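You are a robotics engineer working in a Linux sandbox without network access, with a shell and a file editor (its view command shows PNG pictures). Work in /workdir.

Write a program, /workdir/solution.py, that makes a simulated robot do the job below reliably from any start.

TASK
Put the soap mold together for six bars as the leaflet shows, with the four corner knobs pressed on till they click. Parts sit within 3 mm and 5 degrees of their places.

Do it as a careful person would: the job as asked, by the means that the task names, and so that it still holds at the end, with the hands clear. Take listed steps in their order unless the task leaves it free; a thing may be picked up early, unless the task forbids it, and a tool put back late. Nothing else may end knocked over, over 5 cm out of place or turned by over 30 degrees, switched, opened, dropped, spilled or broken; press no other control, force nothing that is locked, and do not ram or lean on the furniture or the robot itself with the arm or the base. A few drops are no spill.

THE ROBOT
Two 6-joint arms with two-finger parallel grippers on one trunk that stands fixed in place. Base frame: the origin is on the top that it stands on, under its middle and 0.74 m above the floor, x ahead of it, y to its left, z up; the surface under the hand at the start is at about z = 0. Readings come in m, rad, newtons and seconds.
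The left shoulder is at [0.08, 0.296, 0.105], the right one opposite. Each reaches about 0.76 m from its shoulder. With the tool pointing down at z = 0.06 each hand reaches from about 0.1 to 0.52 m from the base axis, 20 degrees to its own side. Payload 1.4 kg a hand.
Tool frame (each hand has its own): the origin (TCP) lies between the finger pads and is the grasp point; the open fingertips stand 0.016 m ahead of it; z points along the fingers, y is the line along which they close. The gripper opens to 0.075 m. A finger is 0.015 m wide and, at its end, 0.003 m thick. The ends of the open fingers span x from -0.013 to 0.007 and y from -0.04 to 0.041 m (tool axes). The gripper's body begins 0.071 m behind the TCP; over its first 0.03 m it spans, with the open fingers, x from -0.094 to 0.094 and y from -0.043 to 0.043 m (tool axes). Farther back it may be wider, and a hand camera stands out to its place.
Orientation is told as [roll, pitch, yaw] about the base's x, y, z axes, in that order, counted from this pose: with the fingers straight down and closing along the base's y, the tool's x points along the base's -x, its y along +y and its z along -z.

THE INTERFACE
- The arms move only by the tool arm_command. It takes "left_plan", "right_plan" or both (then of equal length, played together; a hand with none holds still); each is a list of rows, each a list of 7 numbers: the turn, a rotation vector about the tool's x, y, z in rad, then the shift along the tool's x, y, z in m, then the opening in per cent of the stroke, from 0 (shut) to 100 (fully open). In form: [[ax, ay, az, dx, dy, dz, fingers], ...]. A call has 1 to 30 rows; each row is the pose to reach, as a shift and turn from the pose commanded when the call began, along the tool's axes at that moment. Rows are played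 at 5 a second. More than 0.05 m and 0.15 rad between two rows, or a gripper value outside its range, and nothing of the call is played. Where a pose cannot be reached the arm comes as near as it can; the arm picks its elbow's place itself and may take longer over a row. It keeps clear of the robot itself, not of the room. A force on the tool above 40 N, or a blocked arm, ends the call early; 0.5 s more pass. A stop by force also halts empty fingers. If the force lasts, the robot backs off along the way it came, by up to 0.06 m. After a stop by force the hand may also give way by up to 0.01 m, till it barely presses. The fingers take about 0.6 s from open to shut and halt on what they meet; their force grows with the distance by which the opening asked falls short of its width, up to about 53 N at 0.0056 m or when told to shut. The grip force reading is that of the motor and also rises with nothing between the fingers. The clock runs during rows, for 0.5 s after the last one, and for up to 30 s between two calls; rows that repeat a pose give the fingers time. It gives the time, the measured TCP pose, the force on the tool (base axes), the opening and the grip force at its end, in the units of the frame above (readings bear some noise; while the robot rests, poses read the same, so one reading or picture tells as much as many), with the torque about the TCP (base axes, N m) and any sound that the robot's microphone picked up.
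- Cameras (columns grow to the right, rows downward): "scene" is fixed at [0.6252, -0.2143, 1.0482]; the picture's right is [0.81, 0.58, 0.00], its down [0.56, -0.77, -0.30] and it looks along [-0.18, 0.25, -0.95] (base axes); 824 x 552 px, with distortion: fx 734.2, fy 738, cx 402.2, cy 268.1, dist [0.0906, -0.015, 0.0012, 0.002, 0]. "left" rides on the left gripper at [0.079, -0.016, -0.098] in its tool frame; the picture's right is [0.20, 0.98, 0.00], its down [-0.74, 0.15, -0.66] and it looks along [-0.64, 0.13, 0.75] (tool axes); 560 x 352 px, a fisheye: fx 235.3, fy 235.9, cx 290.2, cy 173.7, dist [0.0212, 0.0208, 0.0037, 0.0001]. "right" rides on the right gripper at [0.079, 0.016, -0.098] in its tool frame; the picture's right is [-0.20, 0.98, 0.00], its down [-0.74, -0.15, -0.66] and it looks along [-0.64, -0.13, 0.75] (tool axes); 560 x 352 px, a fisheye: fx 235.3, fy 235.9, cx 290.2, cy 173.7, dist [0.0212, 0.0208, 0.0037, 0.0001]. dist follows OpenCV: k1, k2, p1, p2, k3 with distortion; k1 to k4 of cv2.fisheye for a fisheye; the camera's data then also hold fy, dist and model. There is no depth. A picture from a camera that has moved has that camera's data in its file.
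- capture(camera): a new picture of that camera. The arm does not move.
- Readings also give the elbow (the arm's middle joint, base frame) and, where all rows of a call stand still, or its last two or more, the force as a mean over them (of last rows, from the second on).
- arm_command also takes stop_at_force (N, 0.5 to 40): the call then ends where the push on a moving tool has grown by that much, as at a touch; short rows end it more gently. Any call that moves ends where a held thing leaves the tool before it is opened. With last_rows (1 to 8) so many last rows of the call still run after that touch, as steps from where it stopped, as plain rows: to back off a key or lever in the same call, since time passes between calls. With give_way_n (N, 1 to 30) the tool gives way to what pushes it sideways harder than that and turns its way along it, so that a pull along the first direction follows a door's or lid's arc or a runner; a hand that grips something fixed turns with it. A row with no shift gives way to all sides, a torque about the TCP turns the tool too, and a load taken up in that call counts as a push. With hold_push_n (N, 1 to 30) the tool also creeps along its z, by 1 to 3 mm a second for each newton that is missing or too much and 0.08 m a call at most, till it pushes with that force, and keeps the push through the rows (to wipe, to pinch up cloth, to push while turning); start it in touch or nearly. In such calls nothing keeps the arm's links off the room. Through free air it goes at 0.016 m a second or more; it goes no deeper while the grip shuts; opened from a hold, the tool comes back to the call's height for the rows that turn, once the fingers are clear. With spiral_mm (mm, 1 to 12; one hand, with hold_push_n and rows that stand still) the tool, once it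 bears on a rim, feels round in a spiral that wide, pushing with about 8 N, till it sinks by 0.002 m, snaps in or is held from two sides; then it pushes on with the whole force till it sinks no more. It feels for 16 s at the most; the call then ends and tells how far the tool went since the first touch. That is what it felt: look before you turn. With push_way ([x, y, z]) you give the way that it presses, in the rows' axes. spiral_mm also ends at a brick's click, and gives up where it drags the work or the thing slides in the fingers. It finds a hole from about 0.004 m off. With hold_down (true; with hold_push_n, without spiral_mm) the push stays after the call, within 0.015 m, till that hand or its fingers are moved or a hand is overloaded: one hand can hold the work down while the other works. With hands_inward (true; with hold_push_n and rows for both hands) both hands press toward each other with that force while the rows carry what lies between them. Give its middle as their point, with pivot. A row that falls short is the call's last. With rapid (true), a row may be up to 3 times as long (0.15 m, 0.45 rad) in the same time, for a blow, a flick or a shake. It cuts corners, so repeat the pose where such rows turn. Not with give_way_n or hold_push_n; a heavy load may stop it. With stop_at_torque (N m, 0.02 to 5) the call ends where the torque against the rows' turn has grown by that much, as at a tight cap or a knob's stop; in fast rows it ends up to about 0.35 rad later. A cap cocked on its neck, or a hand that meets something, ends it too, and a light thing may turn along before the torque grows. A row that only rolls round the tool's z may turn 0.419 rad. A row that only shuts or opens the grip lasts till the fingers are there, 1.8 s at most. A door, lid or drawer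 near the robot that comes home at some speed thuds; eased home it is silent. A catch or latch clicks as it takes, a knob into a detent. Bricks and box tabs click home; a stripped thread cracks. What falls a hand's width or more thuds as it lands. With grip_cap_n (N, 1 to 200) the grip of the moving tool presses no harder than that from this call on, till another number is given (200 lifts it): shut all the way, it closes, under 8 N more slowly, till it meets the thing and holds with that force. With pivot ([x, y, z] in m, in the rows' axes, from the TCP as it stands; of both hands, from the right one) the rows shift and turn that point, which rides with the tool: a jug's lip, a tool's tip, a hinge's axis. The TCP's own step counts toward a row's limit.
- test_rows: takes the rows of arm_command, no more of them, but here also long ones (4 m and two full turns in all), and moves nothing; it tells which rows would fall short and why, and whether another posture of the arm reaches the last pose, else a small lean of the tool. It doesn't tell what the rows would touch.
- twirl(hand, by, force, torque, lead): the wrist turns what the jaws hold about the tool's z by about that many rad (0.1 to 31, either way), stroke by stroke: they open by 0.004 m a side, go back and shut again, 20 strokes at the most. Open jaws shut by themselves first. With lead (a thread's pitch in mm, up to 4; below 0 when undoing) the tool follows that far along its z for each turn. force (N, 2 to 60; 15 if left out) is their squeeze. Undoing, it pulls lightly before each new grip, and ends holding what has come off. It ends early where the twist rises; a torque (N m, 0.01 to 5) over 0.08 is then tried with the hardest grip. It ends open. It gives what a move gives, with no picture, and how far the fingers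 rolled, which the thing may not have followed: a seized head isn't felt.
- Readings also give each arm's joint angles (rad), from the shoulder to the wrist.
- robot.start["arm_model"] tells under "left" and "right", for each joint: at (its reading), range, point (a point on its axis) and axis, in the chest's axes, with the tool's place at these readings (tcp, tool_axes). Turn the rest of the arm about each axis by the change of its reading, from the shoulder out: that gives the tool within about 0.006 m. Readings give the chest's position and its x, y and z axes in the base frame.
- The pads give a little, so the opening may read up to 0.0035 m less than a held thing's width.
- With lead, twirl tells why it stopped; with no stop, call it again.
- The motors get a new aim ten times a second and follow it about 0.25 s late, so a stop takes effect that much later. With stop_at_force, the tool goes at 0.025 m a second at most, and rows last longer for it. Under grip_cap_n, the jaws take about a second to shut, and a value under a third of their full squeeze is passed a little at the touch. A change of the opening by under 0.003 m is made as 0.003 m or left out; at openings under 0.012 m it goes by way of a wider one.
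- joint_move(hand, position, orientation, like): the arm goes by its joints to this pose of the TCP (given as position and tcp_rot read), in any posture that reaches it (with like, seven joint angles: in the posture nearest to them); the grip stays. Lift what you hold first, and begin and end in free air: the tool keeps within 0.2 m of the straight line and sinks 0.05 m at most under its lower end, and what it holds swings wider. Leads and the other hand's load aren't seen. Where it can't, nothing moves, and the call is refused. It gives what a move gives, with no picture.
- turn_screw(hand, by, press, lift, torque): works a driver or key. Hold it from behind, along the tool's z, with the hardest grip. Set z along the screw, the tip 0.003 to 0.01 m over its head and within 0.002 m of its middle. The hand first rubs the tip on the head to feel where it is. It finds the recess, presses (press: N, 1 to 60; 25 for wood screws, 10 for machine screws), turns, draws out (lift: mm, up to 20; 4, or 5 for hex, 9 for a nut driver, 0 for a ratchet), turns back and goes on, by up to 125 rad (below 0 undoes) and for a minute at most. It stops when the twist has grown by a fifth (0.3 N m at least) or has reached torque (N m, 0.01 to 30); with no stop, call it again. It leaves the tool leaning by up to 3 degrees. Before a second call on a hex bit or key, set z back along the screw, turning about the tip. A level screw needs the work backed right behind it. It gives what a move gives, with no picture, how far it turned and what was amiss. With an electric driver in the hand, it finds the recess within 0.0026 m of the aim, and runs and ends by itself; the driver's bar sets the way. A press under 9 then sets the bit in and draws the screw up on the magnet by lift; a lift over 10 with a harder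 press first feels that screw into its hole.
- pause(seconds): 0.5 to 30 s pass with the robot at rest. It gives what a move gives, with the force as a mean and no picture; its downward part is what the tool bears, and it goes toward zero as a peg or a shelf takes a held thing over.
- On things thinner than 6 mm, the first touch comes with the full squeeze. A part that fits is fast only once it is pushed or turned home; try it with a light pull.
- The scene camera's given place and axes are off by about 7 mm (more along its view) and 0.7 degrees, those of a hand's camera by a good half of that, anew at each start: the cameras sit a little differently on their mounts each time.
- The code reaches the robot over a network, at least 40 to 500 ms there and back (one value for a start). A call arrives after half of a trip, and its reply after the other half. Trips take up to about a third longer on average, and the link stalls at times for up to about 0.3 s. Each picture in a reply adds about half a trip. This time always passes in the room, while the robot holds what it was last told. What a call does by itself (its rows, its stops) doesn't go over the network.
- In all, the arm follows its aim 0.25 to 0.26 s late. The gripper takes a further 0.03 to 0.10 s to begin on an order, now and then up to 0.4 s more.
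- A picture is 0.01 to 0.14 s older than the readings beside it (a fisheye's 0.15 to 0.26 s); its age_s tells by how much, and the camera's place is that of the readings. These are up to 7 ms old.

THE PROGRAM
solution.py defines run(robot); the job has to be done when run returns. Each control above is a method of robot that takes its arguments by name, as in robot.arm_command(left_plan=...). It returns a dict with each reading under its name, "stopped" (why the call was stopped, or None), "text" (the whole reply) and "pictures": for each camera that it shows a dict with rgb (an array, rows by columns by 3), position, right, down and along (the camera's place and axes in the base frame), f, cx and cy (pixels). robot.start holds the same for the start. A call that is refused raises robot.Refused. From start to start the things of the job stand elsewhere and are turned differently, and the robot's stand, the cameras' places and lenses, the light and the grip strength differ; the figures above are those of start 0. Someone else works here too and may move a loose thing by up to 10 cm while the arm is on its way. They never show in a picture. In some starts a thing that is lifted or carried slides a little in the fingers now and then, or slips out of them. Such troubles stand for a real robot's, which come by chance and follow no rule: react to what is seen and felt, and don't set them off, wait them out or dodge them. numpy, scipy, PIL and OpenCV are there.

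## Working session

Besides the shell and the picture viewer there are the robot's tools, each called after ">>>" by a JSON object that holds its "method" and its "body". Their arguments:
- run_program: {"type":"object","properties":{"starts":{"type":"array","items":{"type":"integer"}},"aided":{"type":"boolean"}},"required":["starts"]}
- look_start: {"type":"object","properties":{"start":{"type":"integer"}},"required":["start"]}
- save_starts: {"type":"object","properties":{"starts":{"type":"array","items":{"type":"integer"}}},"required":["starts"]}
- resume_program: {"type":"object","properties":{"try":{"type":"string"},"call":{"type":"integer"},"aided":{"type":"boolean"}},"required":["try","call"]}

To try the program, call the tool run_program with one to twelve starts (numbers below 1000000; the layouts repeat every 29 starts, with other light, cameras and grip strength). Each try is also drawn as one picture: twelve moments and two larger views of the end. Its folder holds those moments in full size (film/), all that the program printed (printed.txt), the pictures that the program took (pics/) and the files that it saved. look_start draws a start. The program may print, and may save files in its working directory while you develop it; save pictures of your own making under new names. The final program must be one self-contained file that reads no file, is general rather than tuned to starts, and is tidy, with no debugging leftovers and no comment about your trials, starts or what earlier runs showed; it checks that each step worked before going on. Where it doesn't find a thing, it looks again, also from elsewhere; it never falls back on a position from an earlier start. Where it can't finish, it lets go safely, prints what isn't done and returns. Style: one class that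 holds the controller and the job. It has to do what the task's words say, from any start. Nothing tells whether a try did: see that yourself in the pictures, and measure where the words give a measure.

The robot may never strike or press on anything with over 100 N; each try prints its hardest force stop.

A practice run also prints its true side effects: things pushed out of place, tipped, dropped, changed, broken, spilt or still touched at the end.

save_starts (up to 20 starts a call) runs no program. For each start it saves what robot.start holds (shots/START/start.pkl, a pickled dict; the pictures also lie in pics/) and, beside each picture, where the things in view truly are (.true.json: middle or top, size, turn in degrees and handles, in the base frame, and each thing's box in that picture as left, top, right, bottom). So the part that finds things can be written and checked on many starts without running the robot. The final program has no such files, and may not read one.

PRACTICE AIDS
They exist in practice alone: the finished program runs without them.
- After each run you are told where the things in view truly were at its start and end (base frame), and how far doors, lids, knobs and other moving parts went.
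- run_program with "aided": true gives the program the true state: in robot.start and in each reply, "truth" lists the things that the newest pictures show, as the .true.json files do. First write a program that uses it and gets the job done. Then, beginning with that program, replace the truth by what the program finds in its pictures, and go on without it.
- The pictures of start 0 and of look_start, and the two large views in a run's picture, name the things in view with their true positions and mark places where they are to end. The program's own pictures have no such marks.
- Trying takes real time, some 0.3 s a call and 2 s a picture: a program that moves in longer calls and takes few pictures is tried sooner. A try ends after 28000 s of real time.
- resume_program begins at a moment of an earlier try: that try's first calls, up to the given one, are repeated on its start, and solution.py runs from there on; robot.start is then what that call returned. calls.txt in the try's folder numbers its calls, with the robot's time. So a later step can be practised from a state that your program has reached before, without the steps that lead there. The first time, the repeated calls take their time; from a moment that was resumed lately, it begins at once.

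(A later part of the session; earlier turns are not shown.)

```bash
cd /workdir && ls && wc -l src/* dev/* && cat src/a_head.py
```

```text
__pycache__
dev
pics
runs
shots
solution.py
src
start0
     486 src/a_head.py
     380 src/b_see.py
     226 src/c_move.py
     564 src/d_job.py
       4 src/e_tail.py
       4 dev/build.sh
      19 dev/cal1.py
      44 dev/ex1.py
      52 dev/ex2.py
      30 dev/ex3.py
      31 dev/ex4.py
      22 dev/ex5.py
      11 dev/exk.py
      26 dev/exlib.py
      33 dev/geo1.py
      24 dev/geo2.py
      27 dev/geo3.py
      37 dev/geo4.py
      26 dev/geo5.py
     101 dev/hook.py
      14 dev/k1.py
      44 dev/kin.py
    4960 dev/leaf.png
      29 dev/lib.py
    4472 dev/m.png
   10569 dev/m0.png
    7257 dev/m1.png
    9586 dev/m12.png
    9823 dev/m16.png
    5251 dev/m2.png
    9387 dev/m4.png
   10043 dev/m8.png
    1229 dev/med_left.png
    1039 dev/med_right.png
      23 dev/mont.py
      11 dev/plposes.pkl
       8 dev/poses.pkl
       7 dev/r1.py
       8 dev/r2.py
      13 dev/r3.py
      10 dev/r4.py
      16 dev/r5.py
       3 dev/r6.py
      11 dev/r7.py
      17 dev/r8.py
      15 dev/r9.py
      14 dev/t1.py
       8 dev/t2.py
      11 dev/t3.py
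      28 dev/t4.py
      19 dev/t5.py
      10 dev/t6.py
      27 dev/t7.py
     288 dev/truth_table.txt
     107 dev/vis0.py
   76504 total
"""Puts the six-bar soap mold together: long walls, short walls, long divider, cross dividers, corner knobs.

Everything the cameras see is matched edge by edge against a model of the parts. One Kalman filter holds the poses
of the things together with the errors of the arms and cameras, so each look also calibrates the arm that took it.
"""
from itertools import product
from types import SimpleNamespace as Data

import cv2
import numpy as np
from numpy.linalg import inv, norm
from scipy.spatial.transform import Rotation

MM, DEG = 1e-3, np.pi / 180
X, Y, Z = 0, 1, 2
EYE = np.eye(4)
SIGNS = (-1, 1)


def mesh(*ranges):
    """All combinations of the values, one a row."""
    return np.array(list(product(*ranges)), float)


def piecewise(function, rows, size=400):
    """Applies a function to many rows a few at a time, which spares memory."""
    return np.concatenate([function(rows[first:first + size]) for first in range(0, max(len(rows), 1), size)])


# ---------------------------------------------------------------- poses (all of these also take stacks of poses)

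def shift(x=0., y=0., z=0.):
    place = np.stack(np.broadcast_arrays(x, y, z), -1)
    pose = np.tile(EYE, place.shape[:-1] + (1, 1))
    pose[..., :3, 3] = place
    return pose


def spin(axis, angle):
    pose = np.tile(EYE, np.shape(angle) + (1, 1))
    i, j = (axis + 1) % 3, (axis + 2) % 3
    pose[..., i, i] = pose[..., j, j] = np.cos(angle)
    pose[..., j, i] = np.sin(angle)
    pose[..., i, j] = -pose[..., j, i]
    return pose


def planar(x, y, yaw, z=0.):
    return shift(x, y, z) @ spin(Z, yaw)


def from_vector(vector):
    """The pose that a rotation vector followed by a position stands for."""
    pose = shift(*np.moveaxis(vector[..., 3:], -1, 0))
    pose[..., :3, :3] = Rotation.from_rotvec(vector[..., :3]).as_matrix()
    return pose


def to_vector(pose):
    return np.concatenate([Rotation.from_matrix(pose[..., :3, :3]).as_rotvec(), pose[..., :3, 3]], -1)


def carry(pose, points):
    return points @ pose[..., :3, :3].swapaxes(-1, -2) + pose[..., None, :3, 3]


def yaw_of(pose):
    return np.arctan2(pose[..., 1, 0], pose[..., 0, 0])


def wrap(angle, period=2 * np.pi):
    return (angle + period / 2) % period - period / 2


def between(start, end, share):
    """Poses on the straight way from start to end."""
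    return start @ from_vector(np.multiply.outer(share, to_vector(inv(start) @ end)))


def spread(turn, move):
    """Standard deviations of a pose, from degrees about and millimetres along its axes."""
    return np.r_[np.broadcast_to(turn, 3) * DEG, np.broadcast_to(move, 3) * MM]


# ---------------------------------------------------------------- the arms

SIDE = {'left': 1, 'right': -1}
DOWN = np.diag([-1., 1., -1., 1.])
AXES = [Z, Y, Y, Y, X, Z]
LINKS = [shift(0.02), shift(z=0.264), shift(-0.06, 0, 0.245), shift(z=0.074), shift(z=0.0353), shift(0.044, 0, 0.131)]
LOWEST = np.array([-2.58, -1.535, 0.3, -1.535, -1.535, -2.059])
HIGHEST = np.array([2.58, 2.059, 3.054, 1.535, 1.535, 2.059])
STIFFNESS = np.array([80, 80, 80, 10, 10, 10])


def root_of(hand):
    return np.array([0.06, 0.3 * SIDE[hand], 0.105])


def pointing(yaw, tilt):
    """The tool turned to a heading and tipped that far forward from straight down."""
    return spin(Z, yaw) @ spin(Y, -np.asarray(tilt)) @ DOWN


def arm_frames(hand, joints):
    """The frames of the six joints and of the tool."""
    pose, frames = shift(*root_of(hand)), []
    for index, (axis, link) in enumerate(zip(AXES, LINKS)):
        frames.append(pose @ spin(axis, joints[..., index]))
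        pose = frames[-1] @ link
    return np.stack(frames + [pose], -3)


def joints_for(hand, pose):
    """Elbow-up joint angles for a tool pose; out of reach, those of the stretched arm."""
    wrist = pose[..., :3, 3] - 0.1663 * pose[..., :3, Z] - 0.044 * pose[..., :3, X] - root_of(hand)
    heading = np.arctan2(wrist[..., Y], wrist[..., X])
    turn = spin(Z, -heading) @ pose
    pitch = np.arctan2(turn[..., 0, 2], turn[..., 2, 2]) % (2 * np.pi)
    out = np.hypot(wrist[..., X], wrist[..., Y]) - 0.02 - 0.074 * np.sin(pitch)
    up = wrist[..., Z] - 0.074 * np.cos(pitch)
    upper, fore = 0.264, np.hypot(0.245, 0.06)
    bend = np.arccos(np.clip((out ** 2 + up ** 2 - upper ** 2 - fore ** 2) / (2 * upper * fore), -1, 1))
    shoulder = np.arctan2(out, up) - np.arctan2(fore * np.sin(bend), upper + fore * np.cos(bend))
    elbow = bend + np.arctan2(0.06, 0.245)
    return np.stack([heading, shoulder, elbow, pitch - shoulder - elbow, -np.arcsin(np.clip(turn[..., 1, 2], -1, 1)),
                     np.arctan2(turn[..., 1, 0], turn[..., 1, 1])], -1)


def windup(hand, joints, point, force):
    """How far the soft joints have to be commanded beyond their place to push with a force at a point."""
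    links = arm_frames(hand, joints)
    return np.cross(links[range(6), :3, AXES], point - links[:6, :3, 3]) @ force / STIFFNESS


def slack(joints):
    """How far the tightest joint is from its limit; the elbow counts half, as it straightens fast."""
    return np.minimum((joints - LOWEST) * [1, 1, 0.5, 1, 1, 1], HIGHEST - joints).min(-1)


def gripper_boxes(gap):
    """The fingers, slice by slice, and the gripper's body, in the tool frame."""
    slices = ((16, 6, -6, 3), (6, -6, -16, 6), (-6, -18, -26, 11), (-18, -30, -36, 17), (-30, -44, -48, 24),
              (-44, -60, -54, 25))
    fingers = [(far, 8, side * gap / MM / 2, side * (gap / MM / 2 + thick), back, front)
               for front, back, far, thick in slices for side in SIGNS]
    return as_boxes(fingers + [(-94, 7, -45, 45, -100, -60)])


def arm_balls(hand, joints, gap):
    """Balls that cover an arm: their middles and radii, the fingers' first."""
    fingers = [(x, side * (gap / MM / 2 + y), z, radius) for side in SIGNS for x, y, z, radius in
               ((2, 1, 12, 4), (-4, 2, 2, 5), (3, 2, 2, 5), (-12, 4, -10, 7), (1, 4, -10, 7), (-22, 7, -24, 10),
                (-2, 7, -24, 10), (-34, 12, -44, 15), (-8, 12, -44, 15))]
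    body = [(x, y, -84, 28) for x in (-72, -20) for y in (-24, 24)]
    camera = [(81, -16 * SIDE[hand], -101, 22), (45, -10 * SIDE[hand], -105, 14), (-44, 0, -128, 40)]
    links = {6: fingers + body + camera, 4: [(0, 0, 0, 42)], 3: [(0, 0, 0, 42)],
             2: [(0, 0, 0, 50), (-55, 0, 60, 42), (-60, 0, 120, 36), (-60, 0, 180, 36)],
             1: [(0, 0, 130, 42), (0, 0, 195, 42)]}
    frames = arm_frames(hand, joints)
    middles = [carry(frames[..., link, :, :], np.array(balls)[:, :3] * MM) for link, balls in links.items()]
    return np.concatenate(middles, -2), np.array([ball[3] for balls in links.values() for ball in balls]) * MM


# ---------------------------------------------------------------- shapes (dimensions in millimetres)

def as_boxes(rows):
    """Rows of (x, x, y, y, z, z) as pairs of lowest and highest corners in metres."""
    return np.sort(np.array(rows, float).reshape(-1, 3, 2), 2).swapaxes(1, 2) * MM


def along_lines(lines, step=MM):
    """Points along line segments, with the step from each to the next."""
    points, steps = [], []
    for start, end in lines:
        count = max(1, round(norm(end - start) / step))
        points.append(start + np.outer((np.arange(count) + 0.5) / count, end - start))
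        steps.append(np.tile((end - start) / count, (count, 1)))
    return np.concatenate(points), np.concatenate(steps)


def solid(rows, plain=()):
    """A union of boxes with points on its edges. The plain boxes only hide and obstruct."""
    boxes, unit, lines = as_boxes(rows), np.eye(3, dtype=bool), []
    for (low, high), axis in product(boxes, range(3)):
        for pick in product((False, True), repeat=2):
            start = np.where(np.insert(pick, axis, False), high, low)
            lines.append((start, np.where(unit[axis], high, start)))
    points, steps = along_lines(lines)
    across = np.roll(steps > 0, 1, 1), np.roll(steps > 0, 2, 1)
    filled = 0
    for a, b in product(SIGNS, SIGNS):
        probe = (points + 0.1 * MM * (a * across[0] + b * across[1]))[:, None]
        filled = filled + ((probe > boxes[:, 0]) & (probe < boxes[:, 1])).all(2).any(1)
    edge = filled % 2 == 1
    return Data(points=points[edge], steps=steps[edge], boxes=as_boxes(list(rows) + list(plain)), kind='solid')


def wireframe(lines, rows=()):
    points, steps = along_lines(np.array(lines, float).reshape(-1, 2, 3) * MM)
    return Data(points=points, steps=steps, boxes=as_boxes(rows), kind='wire')


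def plate(thickness, *bands):
    """An upright plate along x, standing on z = 0, from bands (x, x, z, z) that are mirrored about its middle."""
    shape = solid([(side * x0, side * x1, -thickness / 2, thickness / 2, z0, z1)
                   for x0, x1, z0, z1 in bands for side in SIGNS])
    shape.thickness, shape.half = thickness * MM, shape.boxes[..., X].max()
    return shape


def base_shape():
    rows, pins = [(-110, 110, -76, 76, 3, 22)], []
    post = [(-6, 10, -6, 10)] + [fin for s in SIGNS for fin in ((-14, -6, 3.9 * s, 7.1 * s), (3.9 * s, 7.1 * s, -14, -6))]
    for a, b in product(SIGNS, SIGNS):
        rows += [(a * (90 + x0), a * (90 + x1), b * (56 + y0), b * (56 + y1), 22, 72.5) for x0, x1, y0, y1 in post]
        pins.append((a * 87, a * 93, b * 53, b * 59, 72.5, 83))
    return solid(rows, pins)


def leaflet_shape():
    """The leaflet's easel: the outline of its printed face, and steps that enclose it."""
    corners = [(-210, -90, 3), (210, -90, 3), (210, 55, 262), (-210, 55, 262)]
    steps = [(-210, 210, -97 + 147 * z / 265, 97, z, z + 26.5) for z in np.arange(10) * 26.5]
    return wireframe([corners[i - 1] + corners[i] for i in range(4)], steps)


def finger_shape(hand):
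    """The outline of the open fingers as their own camera sees it."""
    lines = np.array([(-0.3, 37, 15.4, -51.3, 39.2, -48.8), (7.6, 40.8, 9, 7.3, 45.4, -15.2),
                      (7.8, 45.4, -15.4, 7.7, 61.5, -53.9), (-1.9, -34.5, 11.6, -42.1, -36.4, -34.4),
                      (8.8, -37.8, 7.9, 8.1, -42.2, -12.6), (8.8, -41, -12.6, 8.6, -55.4, -46.6),
                      (7.4, -57.9, -47, 7.8, -57.9, -67.1), (6.5, -14.1, -63.7, 5.7, -2.7, -63.5),
                      (-0.9, 0.6, -70.2, -0.9, 28.7, -70.2), (9.7, 36.7, 9.1, 9.6, 39.3, 9.5),
                      (9.3, -37.6, 9.7, 8.9, -34.5, 10.3)])
    return wireframe(lines * np.tile([1, -SIDE[hand], 1], 2))


FLOOR, POST_TOP, PIN_TOP, BOARD_TOP = 22 * MM, 72.5 * MM, 83 * MM, 10 * MM
KNOB_RADIUS, KNOB_HALF = 14.5 * MM, 8.5 * MM
POSTS = np.array([(a * 90 * MM, b * 56 * MM, POST_TOP) for a, b in product(SIGNS, SIGNS)])
KNOB = Data(boxes=as_boxes([(-13.5, 13.5, -7, 7, -8.5, 8.5), (-7, 7, -13.5, 13.5, -8.5, 8.5),
                            (-11, 11, -11, 11, -8.5, 8.5)]), kind='knob', thickness=2 * KNOB_RADIUS)
KNOBS = [f'knob {index}' for index in range(4)]
PLATES = {
    'long wall': plate(6, (0, 83, 0, 35.7), (0, 26.35, 35.7, 50), (31.65, 83, 35.7, 50)),
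    'short wall': plate(6, (0, 49, 0, 35.7), (2.65, 49, 35.7, 50)),
    'long divider': plate(4, (0, 86.3, 0, 24.6), (0, 26.4, 24.6, 50), (31.6, 86.3, 24.6, 50), (86.3, 93, 36.3, 50)),
    'cross divider': plate(4, (2.65, 52.15, 0, 25.8), (0, 52.15, 25.8, 50), (52.15, 59, 36.3, 50), (0, 16.8, 50, 70))}
STANDS = {
    'long board': [(kind, planar(0, y * MM, 0, BOARD_TOP)) for kind, y in
                   (('long wall', -65), ('long wall', 5), ('long divider', 75))],
    'short board': [(kind, planar(x * MM, 45 * MM, 90 * DEG, BOARD_TOP)) for kind, x in
                    (('short wall', -72), ('short wall', -20), ('cross divider', 32), ('cross divider', 84))]}
SEATS = {
    'long wall': [planar(0, side * 56 * MM, 0, FLOOR) for side in SIGNS],
    'short wall': [planar(side * 90 * MM, 0, 90 * DEG, FLOOR) for side in SIGNS],
    'long divider': [planar(0, 0, 0, FLOOR)],
    'cross divider': [planar(side * 29 * MM, 0, 90 * DEG, FLOOR) for side in SIGNS],
    'knob': [shift(*post + [0, 0, KNOB_HALF]) for post in POSTS]}


def board_shape(name):
    """A parts board with the clips that its plates stand in."""
    rows = [(-115, 115, -120, 120, 0, 10)]
    for (kind, stand), a, b in product(STANDS[name], SIGNS, SIGNS):
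        half = PLATES[kind].thickness / MM / 2
        clip = np.array([(a * 27.4, b * (half + 1.4), 0), (a * 42.6, b * (half + 7.2), 14)])
        rows.append((carry(stand, clip * MM) / MM).T.round(3).ravel())
    return solid(rows)


def knob_outline(eye):
    """Points on the edges of a knob that is seen from the eye, with their steps."""
    angles = np.linspace(0, 2 * np.pi, 90, endpoint=False)
    outward = np.c_[np.cos(angles), np.sin(angles), 0 * angles]
    radius, half = KNOB_RADIUS - 0.3 * MM, KNOB_HALF - 0.4 * MM  # its rims are rounded
    near = outward @ eye > radius
    points, steps = [], []
    for side in SIGNS:
        rim = outward[near | (side * eye[Z] > half)]
        points.append(radius * rim + [0, 0, side * half])
        steps.append(np.cross([0, 0, MM], rim))
    for flank in radius * outward[near != np.roll(near, 1)]:
        more = along_lines([(flank - [0, 0, half], flank + [0, 0, half])])
        points.append(more[0])
        steps.append(more[1])
    return np.concatenate(points), np.concatenate(steps)


def knob_height(tilt):
    """How high a knob's middle is over what it rests on."""
    return KNOB_RADIUS * abs(np.sin(tilt)) + KNOB_HALF * abs(np.cos(tilt))


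def hidden(points, eye, boxes, skin=0.2 * MM):
    """Which of the points the boxes hide from the eye."""
    def crossed(ends, boxes):
        ray = (eye - ends)[:, None] + 1e-12
        a, b = (boxes[:, 0] + skin - ends[:, None]) / ray, (boxes[:, 1] - skin - ends[:, None]) / ray
        enter, leave = np.minimum(a, b).max(2), np.maximum(a, b).min(2)
        return ((enter < leave) & (leave > 0) & (enter < 1)).any(1)

    suspect = crossed(points, np.array([[boxes[:, 0].min(0), boxes[:, 1].max(0)]]))
    suspect[suspect] = crossed(points[suspect], boxes)
    return suspect


def distance_to(boxes, points):
    """Signed distance from each point to the nearest box."""
    beyond = np.maximum(boxes[:, 0] - points[..., None, :], points[..., None, :] - boxes[:, 1])
    return (norm(np.maximum(beyond, 0), axis=-1) + np.minimum(beyond.max(-1), 0)).min(-1)


# ---------------------------------------------------------------- pictures

def camera_pose(shot):
    pose = shift(*shot['position'])
    pose[:3, :3] = Rotation.from_matrix(np.c_[shot['right'], shot['down'], shot['along']]).as_matrix()
    return pose


def develop(camera, shot):
    """A picture with its lens data and a smoothed copy in which dark and bright edges weigh more alike."""
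    rgb = np.asarray(shot['rgb'], np.float32)
    return Data(camera=camera, lens=shot, rgb=rgb, size=np.array(rgb.shape[1::-1]), gaps=None, odds={},
                smooth=cv2.GaussianBlur(rgb, (0, 0), 0.7))


def project(picture, points):
    """Pixels of points that are given in the camera's frame."""
    lens = picture.lens
    k = lens['dist']
    x, y, z = np.moveaxis(points, -1, 0)
    if lens['model'] == 'fisheye':
        radius = np.hypot(x, y) + 1e-9
        angle = np.arctan2(radius, z)
        square = np.minimum(angle * angle, 2.5)
        scale = angle * (1 + square * (k[0] + square * (k[1] + square * (k[2] + square * k[3])))) / radius
        u, v = x * scale, y * scale
    else:
        x, y = x / np.maximum(z, 1e-3), y / np.maximum(z, 1e-3)
        square = np.minimum(x * x + y * y, 1.5)
        scale = 1 + square * (k[0] + square * (k[1] + square * k[4]))
        u = x * scale + 2 * k[2] * x * y + k[3] * (square + 2 * x * x)
        v = y * scale + k[2] * (square + 2 * y * y) + 2 * k[3] * x * y
    return np.stack([lens['f'] * u + lens['cx'], lens['fy'] * v + lens['cy']], -1)


def in_view(picture, pixels):
    inside = ((pixels > 2) & (pixels < picture.size - 3)).all(-1)
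    if picture.lens['model'] == 'fisheye':
        inside &= norm(pixels - [picture.lens['cx'], picture.lens['cy']], axis=-1) < 1.15 * picture.lens['f']
    return inside


def sample(image, pixels, how=cv2.INTER_LINEAR):
    return cv2.remap(image, pixels.astype(np.float32), None, how, borderMode=cv2.BORDER_REPLICATE)


def nearest_edges(picture, pixels, normals, reach):
    """For each pixel, how far along its normal the best edge lies, and how clear that edge is (0 to 1)."""
    offsets = np.arange(-reach - 1, reach + 1.01, 0.5)
    line = pixels[:, None] + offsets[:, None] * normals[:, None]
    tangent = normals[:, None, ::-1] * [1, -1]
    profile = sum(sample(picture.smooth, line + side * tangent, cv2.INTER_CUBIC) for side in (-1, 0, 1)) / 3
    slope = np.sqrt(((profile[:, 2:] - profile[:, :-2]) ** 2).mean(2))
    before, peak, after, offsets = slope[:, :-2], slope[:, 1:-1], slope[:, 2:], offsets[2:-2]
    merit = np.where((peak > before) & (peak >= after), np.sqrt(peak), 0) * np.exp(-(offsets / reach) ** 2 / 0.72)
    best = np.arange(len(pixels)), merit.argmax(1)
    fine = 0.25 * (before - after)[best] / np.minimum((before - 2 * peak + after)[best], -1e-6)
    clear = np.clip((peak[best] - 1) / 5, 0, 1) * (merit[best] > 0)
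    return offsets[best[1]] + np.clip(fine, -0.5, 0.5), clear


def edge_gaps(picture):
    """For eight directions of the normal, each pixel's distance to the next edge of about that direction."""
    if picture.gaps is None:
        image = cv2.GaussianBlur(picture.smooth, (0, 0), 0.8)
        dx, dy = cv2.Sobel(image, -1, 1, 0), cv2.Sobel(image, -1, 0, 1)
        edges = cv2.Canny(dx.astype(np.int16), dy.astype(np.int16), 14, 32, L2gradient=True) > 0
        angle = np.arctan2(2 * (dx * dy).sum(2), (dx * dx - dy * dy).sum(2)) / 2
        picture.gaps = np.stack([
            cv2.distanceTransform(np.uint8(~edges | (abs(wrap(angle - k * np.pi / 8, np.pi)) > 0.36)), cv2.DIST_L2, 3)
            for k in range(8)])
    return picture.gaps


def edge_odds(picture, blur):
    """How much nearer than usual each pixel is to an edge of each direction."""
    if blur not in picture.odds:
        near = np.exp(-0.5 * (np.minimum(edge_gaps(picture), 50) / blur) ** 2)
        picture.odds[blur] = np.float16(near - 0.7 * np.stack([cv2.blur(layer, (41, 41)) for layer in near]))
    return picture.odds[blur]


def colour_cues(rgb, table):
    """Per pixel, how much it looks like the boards' wood, the walls' green, white plastic or print, and its darkness."""
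    red, green, blue = np.moveaxis(np.float32(rgb / table), -1, 0) + 0.05
    grey = np.minimum(green, 1.15 * blue)
    paper = cv2.morphologyEx(grey, cv2.MORPH_CLOSE, np.ones((9, 9)))
    return {'wood': np.clip(np.minimum(red - blue, 4 * (red - green) + 0.2) / red / 0.4, 0, 1),
            'green': np.clip((green - np.maximum(red, blue)) / green / 0.12, 0, 1),
            'white': np.clip(np.log(np.minimum(red, grey)), -0.1, 0.5),
            'print': np.clip((paper - grey) / paper / 0.15 - 0.3, 0, 1) * np.clip((paper - 0.95) / 0.15, 0, 1),
            'dark': -np.log(np.maximum(red, np.maximum(green, blue)))}


def rim_pattern(cue, height, half_x, half_y, width=0.015):
    """Patches (cue, height, x, y, half sizes, weight) that favour a rectangle which has the cue and ends there."""
    return [patch for side, out in product(SIGNS, SIGNS) for patch in (
        (cue, height, side * (half_x + out * width / 2), 0, width / 2, half_y, -out / 4),
        (cue, height, 0, side * (half_y + out * width / 2), half_x, width / 2, -out / 4))]


def board_pattern(name):
    walls = [(stand[:2, 3], abs(stand[:2, X]) * PLATES[kind].half + 0.006) for kind, stand in STANDS[name]
             if 'wall' in kind]
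    return rim_pattern('wood', BOARD_TOP, 0.115, 0.12) + [('green', 0.045, *at, *half, 0.3) for at, half in walls]


PATTERNS = {
    'base': rim_pattern('white', FLOOR, 0.11, 0.076) + [('print', FLOOR, 0, 0, 0.12, 0.09, -0.5)],
    'long board': board_pattern('long board'),
    'short board': board_pattern('short board'),
    'leaflet': [('white', 0, 0, -0.09 - out * 0.01, 0.21, 0.01, -out) for out in SIGNS]
    + [('print', 0, 0, -0.135, 0.21, 0.04, -3)]
    + [patch for z in (0.03, 0.06, 0.09, 0.15, 0.2) for patch in (
        ('print', z, 0, 0.555 * z - 0.097, 0.2, 0.016, 1), ('print', z, -0.24, 0.555 * z - 0.097, 0.025, 0.016, -0.2),
        ('print', z, 0.24, 0.555 * z - 0.097, 0.025, 0.016, -0.2))]}
SHAPES = {'base': base_shape(), 'long board': board_shape('long board'), 'short board': board_shape('short board'),
          'leaflet': leaflet_shape()}
PLAY, TOOL_PLAY = np.full(6, 0.3 * DEG), spread(0.1, 0.8)
IN_CLIPS = spread((1.5, 0.1, 0.5), (1.5, 0.6, 0.1))
GRIPPED, SLIPPED = spread((0.8, 0.4, 0.8), (0.8, 1, 0.8)), spread((2, 7, 2), (5, 1, 5))
IN_HAND, CREEP = spread((0.2, 0.05, 0.2), 0.2), spread((0, 0, 0.1), (0.2, 0.2, 0))
GOOD_FIT = 0.45

# ---------------------------------------------------------------- grips

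TILTS = np.arange(25, 56, 5) * DEG
GRIP_AT = {'long wall': -0.048, 'short wall': -0.016, 'long divider': -0.05, 'cross divider': -0.03}
HALF_TURNS = spin(Z, np.array([0, np.pi]))
HOVER = 0.075
COMFORT = 0.2
PRESS_TILTS = np.arange(10, 36, 5) * DEG
KNOB_TILTS = np.arange(-35, 46, 5) * DEG
HEADINGS = np.arange(0, 360, 15) * DEG
KNOB_GAP = 0.046
SPARE = 0.026
LEAN = 17 * DEG


def plate_grips(kind):
    """Tool poses in a plate's frame, by end and tilt. From there the hand camera sees along the plate."""
    return HALF_TURNS[:, None] @ shift(GRIP_AT[kind], 0, 0.042) @ pointing(0, TILTS)


def heading_to(hand, places):
    away = places - root_of(hand)
    return np.arctan2(away[..., Y], away[..., X])


def pinching(places, headings, tilts, depth=3 * MM):
    """Tool poses that have the middle of a knob that deep between the fingertips."""
    return shift(*np.moveaxis(places, -1, 0)) @ pointing(headings, tilts) @ shift(-2 * MM, 0, depth - 16 * MM)


def rim_of(name):
    """Points round the foot of the base or of a board."""
    low, high = SHAPES[name].boxes[0]
    corners = np.array([(low[X], low[Y]), (high[X], low[Y]), (high[X], high[Y]), (low[X], high[Y])])
    corners = np.c_[corners, np.full(4, 0.008)]
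    return np.r_[corners, along_lines(zip(corners, np.roll(corners, 1, 0)), 0.025)[0]]


def towed(base, post, moves, swing=1.1, steps=8):
    """Where the base slides, step by step, while a post is moved straight: by (x, y, sense of the grip's twist)."""
    grip, yaw, poses = carry(base, post[None])[:, :2], np.full(len(moves), yaw_of(base)), []
    step = moves[:, :2] / steps
    for _ in range(steps):
        lever = spin(Z, yaw)[:, :2, :2] @ post[:2]
        trail = (lever[:, X] * step[:, Y] - lever[:, Y] * step[:, X]) / (0.13 ** 2 + post[:2] @ post[:2])
        yaw, grip = yaw + swing * (trail + 1.4 * moves[:, 2] * norm(step, axis=1)), grip + step
        poses.append(planar(*grip.T, yaw) @ shift(-post[X], -post[Y]))
    return np.stack(poses, 1)
```

```bash
cd /workdir && cat src/b_see.py
```

```text
# ---------------------------------------------------------------- the robot and its job

OPEN = 0.075
CELL = 0.005
FLAT = (0.05, 0.05)


class MoldAssembler:
    """Sees, moves and does the job. Frames are named: the hands, their cameras and the things."""

    def __init__(self, robot):
        self.robot, self.reading = robot, robot.start
        self.random = np.random.default_rng(0)
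        self.state, self.cov, self.frames = np.zeros(0), np.zeros((0, 0)), {}
        self.joints, self.offsets, self.plays, self.seen_from = {}, {}, {}, {}
        self.command, self.opening, self.trim, self.homes, self.adrift = {}, {}, {}, {}, set()
        self.barred, self.mirages, self.heard = {hand: [] for hand in SIDE}, [], ''
        self.board_home, self.tows, self.setbacks = None, 0, 0
        shots = robot.start['pictures']
        self.add('scene', None, camera_pose(shots['scene']), spread(0.6, (6, 6, 12)))
        for hand in SIDE:
            self.joints[hand] = self.seen_from[hand] = joints_for(hand, self.read_pose(hand))
            self.offsets[hand], self.plays[hand] = self.allot(np.full(6, 2.2 * DEG)), self.allot(PLAY)
            self.add(hand, None, EYE, TOOL_PLAY)
            self.add(hand + ' camera', hand, inv(self.read_pose(hand)) @ camera_pose(shots[hand]),
                     spread(0.4, (2.5, 2.5, 4)))

    # ------------------------------------------------------------ what is known

    def allot(self, sigmas):
        """Adds unknowns to the filter and returns where they are."""
        start = len(self.state)
        self.state = np.r_[self.state, 0 * sigmas]
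        self.cov = np.pad(self.cov, (0, len(sigmas)))
        self.cov[start:, start:] = np.diag(sigmas ** 2)
        return slice(start, len(self.state))

    def add(self, name, parent, pose, sigmas, shape=None):
        """Puts a frame at a pose in its parent, forgetting where it was."""
        if name not in self.frames:
            self.frames[name] = Data(slot=self.allot(sigmas), shape=shape)
        frame = self.frames[name]
        frame.parent, frame.rest, frame.shape = parent, pose, shape or frame.shape
        self.state[frame.slot] = self.cov[frame.slot] = self.cov[:, frame.slot] = 0
        self.doubt(name, sigmas)

    def doubt(self, name, sigmas, axes=EYE):
        """Makes a frame's pose less sure: about its own axes, and along them or some others that are given in it."""
        slot, root = self.frames[name].slot, np.diag(sigmas)
        root[3:] = axes[:3, :3] @ root[3:]
        self.cov[slot, slot] += root @ root.T

    def fade(self, slot, sigmas, keep):
        """Lets an error that comes and goes be forgotten in part."""
        self.state[slot] *= keep
        self.cov[slot] *= keep
        self.cov[:, slot] *= keep
        self.cov[slot, slot] += np.diag(sigmas ** 2) * (1 - keep ** 2)

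    def bias(self, hand):
        return self.state[self.offsets[hand]] + self.state[self.plays[hand]]

    def pose(self, name, within=None):
        return self.locate(name)[0] if within is None else inv(self.locate(within)[0]) @ self.locate(name)[0]

    def locate(self, name):
        """A frame's true pose, and the twist about the origin that each unknown gives it."""
        if name is None:
            return EYE, np.zeros((6, len(self.state)))
        frame = self.frames[name]
        pose, twists = self.locate(frame.parent)
        if name in SIDE:
            links = arm_frames(name, self.joints[name] + self.bias(name))
            pose, axes = links[6], links[range(6), :3, AXES]
            twists[:, self.offsets[name]] = twists[:, self.plays[name]] = np.c_[axes, np.cross(links[:6, :3, 3], axes)].T
        pose = pose @ frame.rest @ from_vector(self.state[frame.slot])
        own = twists[:, frame.slot]
        own[:3, :3] = own[3:, 3:] = pose[:3, :3]
        own[3:, :3] = np.cross(pose[:3, 3], pose[:3, :3].T).T
        return pose, twists

    def things(self):
        return [name for name, frame in self.frames.items() if frame.shape and len(frame.shape.boxes)]

    def on(self, parent):
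        return [name for name in self.things() if self.frames[name].parent == parent]

    def read_pose(self, hand):
        pose = shift(*self.reading[hand + '_position'])
        pose[:3, :3] = Rotation.from_euler('xyz', self.reading[hand + '_tcp_rot']).as_matrix()
        return pose @ DOWN

    def gap(self, hand):
        return self.reading[hand + '_finger_gap']

    # ------------------------------------------------------------ matching pictures

    def snap(self, camera):
        if camera in SIDE:
            keep = np.exp(-0.03 - norm(self.joints[camera] - self.seen_from[camera]) / 0.5)
            self.fade(self.plays[camera], PLAY, keep)
            self.fade(self.frames[camera].slot, TOOL_PLAY, keep)
            self.seen_from[camera] = self.joints[camera]
        shot = self.robot.capture(camera=camera)['pictures'][camera]
        return develop(camera + ' camera' if camera in SIDE else camera, shot)

    def concealed(self, camera, points, owner=None):
        """Which points the things or the arms hide from a camera."""
        eye = self.pose(camera)[None, :3, 3]
        gone = np.zeros(len(points), bool)
        covers = [(name, self.frames[name].shape.boxes, 0.2 * MM) for name in self.things()
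                  if name != owner or self.frames[name].shape.kind == 'solid']
        for hand in SIDE:
            if self.frames[camera].parent == hand:
                covers.append((hand, gripper_boxes(self.gap(hand) + 2 * MM), -1.5 * MM))
                continue
            middles, radii = arm_balls(hand, self.joints[hand] + self.bias(hand), self.gap(hand))
            rays, ends = points - eye, middles - eye
            share = np.clip(rays @ ends.T / (rays ** 2).sum(1)[:, None], 0, 1)
            gone |= (norm(share[..., None] * rays[:, None] - ends, axis=2) < radii + 8 * MM).any(1)
        for name, boxes, skin in covers:
            back = inv(self.pose(name))
            gone[~gone] = hidden(carry(back, points[~gone]), carry(back, eye)[0], boxes, skin)
        return gone

    def outline(self, picture, name):
        """Edge points of a thing that should show in the picture, some pixels apart, with their steps."""
        shape, view = self.frames[name].shape, self.pose(name, picture.camera)
        points, steps = knob_outline(inv(view)[:3, 3]) if shape is KNOB else (shape.points, shape.steps)
        pixels = project(picture, carry(view, points))
        pitch = norm(project(picture, carry(view, points + steps)) - pixels, axis=1)
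        keep = in_view(picture, pixels) & (np.arange(len(points)) * 0.618034 % 1 < pitch / (1.5 if shape is KNOB else 4))
        if len(shape.boxes):
            keep[keep] = ~self.concealed(picture.camera, carry(self.pose(name), points[keep]), name)
        return points[keep], steps[keep]

    def imaged(self, picture, name, points, steps):
        """Where edge points fall in the picture, their normals there, and how the unknowns move them in space."""
        (pose, twists), (camera, camera_twists) = self.locate(name), self.locate(picture.camera)
        view = inv(camera) @ pose
        seen = carry(view, points)
        pixels = project(picture, seen)
        normals = (project(picture, carry(view, points + 0.1 * steps)) - pixels)[:, ::-1] * [-1, 1]
        twists = twists - camera_twists
        turns = camera[:3, :3].T @ twists[:3]
        moves = camera[:3, :3].T @ (twists[3:] + np.cross(twists[:3].T, camera[:3, 3]).T)
        return Data(seen=seen, pixels=pixels, normals=normals / (norm(normals, axis=1)[:, None] + 1e-12),
                    twists=np.r_[turns, moves])

    def guesses(self, picture, names):
        """States that lay the outlines near edges, evolved from all that the present doubt allows."""
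        values, vectors = np.linalg.eigh(self.cov)
        root = vectors * np.sqrt(np.maximum(values, 0))
        seen, normals, motion = [], [], []
        for name in names:
            points, steps = self.outline(picture, name)
            some = self.random.permutation(len(points))[:max(60, 360 // len(names))]
            edge = self.imaged(picture, name, points[some], steps[some])
            twists = (edge.twists @ root).T
            seen.append(edge.seen)
            normals.append(edge.normals)
            motion.append(np.cross(twists[:, None, :3], edge.seen) + twists[:, None, 3:])
        seen, normals, motion = np.concatenate(seen), np.concatenate(normals), np.concatenate(motion, 1)
        if len(seen) < 20:
            return []
        swing = (motion / norm(seen, axis=1)[:, None]).reshape(len(root), -1) * picture.lens['f'] / np.sqrt(len(seen))
        basis, sizes, _ = np.linalg.svd(swing, full_matrices=False)
        if sizes[0] < 1.5:
            return []
        basis, sizes = basis[:, sizes > 0.5], sizes[sizes > 0.5]
        motion = np.float32(basis.T @ motion.reshape(len(root), -1))
        sector = np.int32(np.round(np.arctan2(normals[:, 1], normals[:, 0]) * 8 / np.pi)) % 8
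        crowd = 1.3 * self.random.standard_normal((1500, len(sizes)))
        for level in np.round(np.linspace(np.clip(np.log(sizes[0] / 3.75) / np.log(1.5), 0, 4), 0, 3)):
            odds = edge_odds(picture, 1.5 ** (level + 1))
            for _ in range(4):
                pixels = project(picture, np.float32(seen) + (np.float32(crowd) @ motion).reshape(len(crowd), -1, 3))
                column, row = np.moveaxis(np.int32(np.clip(pixels + 0.5, 0, picture.size - 1)), -1, 0)
                support = np.float32(odds[sector, row, column]) * in_view(picture, pixels)
                merit = 120 * support.mean(1) - (crowd ** 2).sum(1) / 2
                best = crowd[np.argsort(-merit)[:90]]
                a, b, c = best[self.random.integers(len(best), size=(3, 400))]
                crowd = np.r_[best, a + 0.5 * (b - c)]
        distinct = []
        for one in best:
            if all(norm((one - other) * sizes) > 3 for other in distinct):
                distinct.append(one)
        return [self.state + root @ basis @ one for one in distinct[:3]]

    def refine(self, picture, names, start):
        """Pulls the outlines onto the picture's edges from a state. Leaves the filter as it was."""
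        prior, self.state = self.state, start
        unit = np.eye(len(prior))
        for turn, reach in enumerate((4, 3, 3, 2, 2, 2)):
            if turn in (0, 3):
                outlines = {name: self.outline(picture, name) for name in names}
            fit = Data(information={}, quality={}, counts={}, score=0)
            pull = 0 * prior
            for name, (points, steps) in outlines.items():
                fit.counts[name], fit.quality[name] = len(points), 0
                if len(points) < 8:
                    continue
                edge = self.imaged(picture, name, points, steps)
                miss, clear = nearest_edges(picture, edge.pixels, edge.normals, reach)
                slopes = np.stack([((project(picture, edge.seen + step) - edge.pixels) * edge.normals).sum(1) / 1e-5
                                   for step in 1e-5 * np.eye(3)], 1)
                slopes = np.c_[np.cross(edge.seen, slopes), slopes]
                weighted = slopes.T * clear / (1 + (miss / (0.35 * reach)) ** 2) / (0.5 * reach) ** 2
                fit.information[name] = edge.twists.T @ (weighted @ slopes) @ edge.twists
                pull += edge.twists.T @ (weighted @ miss)
                hits = np.sqrt(clear) * np.exp(-miss ** 2 / 1.6)
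                fit.quality[name] = hits.mean()
                fit.score += 0.5 * (hits - 0.35).sum()
            information = sum(fit.information.values(), 0 * unit)
            gain = np.linalg.solve(information @ self.cov + unit, pull + information @ (self.state - prior))
            self.state = prior + self.cov @ gain
        fit.state, self.state = self.state, prior
        fit.score -= gain @ self.cov @ gain / 2
        return fit

    def match(self, picture, names):
        starts = [self.state] + self.guesses(picture, names)
        return max((self.refine(picture, names, start) for start in starts), key=lambda fit: fit.score)

    def learn(self, picture, names, fit=None):
        """Matches things in a picture, learns from those that fit and returns their names."""
        fit = fit or self.match(picture, names)
        good = [name for name in names if fit.quality[name] > GOOD_FIT]
        if good and any(name not in good for name in fit.information):
            fit = self.refine(picture, good, fit.state)
        if good:
            information = sum(fit.information.values(), 0 * self.cov)
            cov = np.linalg.solve(self.cov @ information + np.eye(len(self.state)), self.cov)
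            self.state, self.cov = fit.state, (cov + cov.T) / 2
        return good

    # ------------------------------------------------------------ searching the table

    def overhead(self, picture, cell=CELL):
        """Returns the table's grid and a function that lays a colour cue, as seen at some height, onto it."""
        grid = np.stack(np.meshgrid(np.arange(-0.1, 1.1, cell), np.arange(-0.5, 0.8, cell), indexing='ij'), -1)
        view = inv(self.pose(picture.camera))

        def lay(image, height):
            pixels = project(picture, carry(view, np.dstack([grid, np.full(grid.shape[:2], height)])))
            return sample(image, pixels), in_view(picture, pixels)

        colours, seen = lay(picture.smooth, 0)
        colours = colours[seen & (abs(grid - [0.45, 0]) < [0.35, 0.3]).all(2)]
        tint = colours[:, 0] / (colours[:, 2] + 1)
        cues = colour_cues(picture.smooth, np.median(colours[tint < np.percentile(tint, 60)], 0))
        return grid, lambda cue, height: np.multiply(*lay(np.float32(cues[cue]), height))

    def candidates(self, picture, name, near=None):
        """The likeliest poses of a flat-standing thing, by its colours."""
        grid, lay = self.overhead(picture)
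        layers = {key: lay(*key) for key in {patch[:2] for patch in PATTERNS[name]}}
        span = np.arange(-50, 51) * CELL
        best, best_yaw = np.full(grid.shape[:2], -9.), np.zeros(grid.shape[:2])
        for yaw in np.arange(0, 180 if name == 'base' else 360, 5) * DEG:
            u, v = np.add.outer(span * np.cos(yaw), span * np.sin(yaw)), np.add.outer(-span * np.sin(yaw), span * np.cos(yaw))
            kernels = dict.fromkeys(layers, 0)
            for cue, height, x, y, half_x, half_y, weight in PATTERNS[name]:
                patch = (abs(u - x) < half_x) & (abs(v - y) < half_y)
                kernels[cue, height] += weight * patch / patch.sum()
            votes = sum(cv2.filter2D(layers[key], -1, np.float32(kernels[key]), borderType=cv2.BORDER_CONSTANT)
                        for key in layers)
            if name == 'leaflet':
                towards = self.pose(picture.camera)[:2, 3] - grid
                votes[towards @ [np.sin(yaw), -np.cos(yaw)] < 0.5 * norm(towards, axis=2)] = -9
            best, best_yaw = np.maximum(best, votes), np.where(votes > best, yaw, best_yaw)
        if near is not None:
            best[norm(grid - near, axis=2) > 0.2] = -9
        poses = []
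        for _ in range(6 if name == 'leaflet' else 3):
            cell = np.unravel_index(best.argmax(), best.shape)
            poses.append(planar(*grid[cell], best_yaw[cell]))
            best[norm(grid - grid[cell], axis=2) < 0.03] = -9
        return poses

    def find(self, picture, name):
        """Searches the scene picture for the base, a board or the leaflet. Tells whether it is there."""
        before = self.pose(name) if name in self.frames else None
        poses = self.candidates(picture, name, None if before is None else before[:2, 3])
        loose = spread(FLAT + (4,), (30, 25, 0.2) if name == 'leaflet' else (6, 6, 0.2))
        if before is None:
            self.add(name, None, EYE, loose, SHAPES[name])
            for index, (kind, stand) in enumerate(STANDS.get(name, ())):
                self.add(f'{kind} {index}', name, stand, IN_CLIPS, PLATES[kind])
        elif name != 'leaflet':
            period = np.pi if name == 'base' else np.pi / 2
            poses = [planar(*pose[:2, 3], yaw_of(before) + wrap(yaw_of(pose) - yaw_of(before), period))
                     for pose in poses]
        if before is None and name in STANDS:
            poses = [pose @ spin(Z, turn) for pose in poses for turn in (0, np.pi)]
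        names, trials = self.family(name), []
        for pose in poses + ([] if before is None else [before]):
            self.add(name, None, pose, loose)
            trials.append((self.match(picture, names).score, pose))
        self.add(name, None, max(trials, key=lambda trial: trial[0])[1], loose)
        if name in self.learn(picture, names):
            return True
        if before is not None:
            self.add(name, None, before, loose)
        return False

    def dark_spots(self, picture):
        """Where the scene picture shows spots of a knob's size that are darker than all around, the likeliest first."""
        cell, height = 2 * MM, 0.016
        grid, lay = self.overhead(picture, cell)
        dark, votes = lay('dark', height), 0
        for angle in np.arange(16) * np.pi / 8:
            steps = np.outer([6 * MM, 10 * MM, 13 * MM, 22 * MM], [np.cos(angle), np.sin(angle)]) / cell
            *inside, outside = (np.roll(dark, step, (0, 1)) for step in np.int32(steps.round()))
            votes = votes + np.clip((np.max(inside, 0) + np.mean(inside, 0)) / 2 - outside, -0.2, 0.3) / 4.8
        votes = cv2.blur(votes, (3, 3)) - cv2.blur(lay('green', height) + lay('wood', height) ** 4 / 2, (9, 9))
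        peaks = (votes == cv2.dilate(votes, np.ones((15, 15)))) & (votes > 0.6)
        places = np.c_[grid[peaks], np.full(peaks.sum(), height)]
        strayed = distance_to(SHAPES['short board'].boxes[:1], carry(inv(self.pose('short board')), places))
        places = places[np.argsort(np.clip(strayed - 0.03, 0, 0.4) / 2 - votes[peaks])]
        return places[~self.concealed('scene', places) & (self.room_at(places) > 0)]

    def spot_knobs(self, picture):
        """Notes, roughly, where the loose knobs are."""
        names = [name for name in KNOBS if name not in self.frames or self.frames[name].parent is None]
        for name in self.waiting('knob'):
            if name in names:
                self.frames[name].shape = None
        places = []
        for place in self.dark_spots(picture):
            if all(norm((place - other)[:2]) > 0.02 for other in places + self.mirages):
                places.append(place)
        for name, place in zip(names, places):
            self.add(name, None, shift(*place), spread(0, 4), KNOB)

    def knob_rests(self, place):
        """How a knob may lie on the scene camera's ray to a place: flat, on its side or leaning on a board's edge."""
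        eye, rests = self.pose('scene')[:3, 3], []
        board = min((self.pose(name) for name in STANDS), key=lambda pose: norm(pose[:3, 3] - place))
        local = carry(inv(board), place[None])[0, :2]
        beyond = abs(local) - SHAPES['short board'].boxes[0, 1, :2]
        for floor, possible in ((0, beyond.max() > 0), (BOARD_TOP, beyond.max() < 0.012)):
            if possible:
                rests += [(floor, 0, 0, (0.3, 0.3))] + [(floor, yaw, 88 * DEG, (8, 2)) for yaw in HEADINGS[:12:2]]
        for axis in (X, Y):
            if -0.008 < beyond[axis] < 0.025 and beyond.max() < 0.025:
                outward = yaw_of(board) + axis * np.pi / 2 + np.pi * (local[axis] < 0)
                rests.append((0, outward, 32 * DEG, (4, 5)))
        for floor, yaw, tilt, doubt in rests:
            middle = eye + (place - eye) * (floor + knob_height(tilt) - eye[Z]) / (place - eye)[Z]
            yield shift(*middle) @ spin(Z, yaw) @ spin(Y, tilt), spread(doubt + (0,), 0)

    def hole_shows(self, picture, name):
        """Whether the face of a knob that is turned to the camera has the hole in its middle."""
        view = self.pose(name, picture.camera)
        radii, angles = np.meshgrid(np.array([1, 2, 3, 8, 10, 12]) * MM, HEADINGS)
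        face = np.sign(inv(view)[Z, 3]) * KNOB_HALF
        points = np.dstack([radii * np.cos(angles), radii * np.sin(angles), 0 * radii + face])
        light = sample(picture.smooth, project(picture, carry(view, points))).mean(2)
        log('     face', round(np.percentile(light[:, :3], 30) / np.median(light[:, 3:]), 2), np.median(light[:, 3:]), (inv(view)[:3, 3] / norm(view[:3, 3])).round(2))
        return np.percentile(light[:, :3], 30) < 0.75 * np.median(light[:, 3:])

    def make_out(self, picture, name):
        """Finds how a loose knob lies from a hand's picture. Tells whether there is one."""
        def suppose(pose, sigmas):
            self.add(name, None, pose, sigmas)
            self.doubt(name, spread(0, (4, 4, 0.5)), inv(pose))

        trials, place = [], self.pose(name)[:3, 3]
        for rest in self.knob_rests(place):
            suppose(*rest)
            trials.append((self.match(picture, [name]).score, rest))
        log('     rests', ' '.join(f'{np.arccos(rest[0][2, 2]) / DEG:.0f}/{rest[0][2, 3] / MM:.0f}:{score:.0f}' for score, rest in trials))
        suppose(*max(trials, key=lambda trial: trial[0])[1])
        if self.learn(picture, [name]):
            return True
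        self.mirages.append(place)
        return False
```

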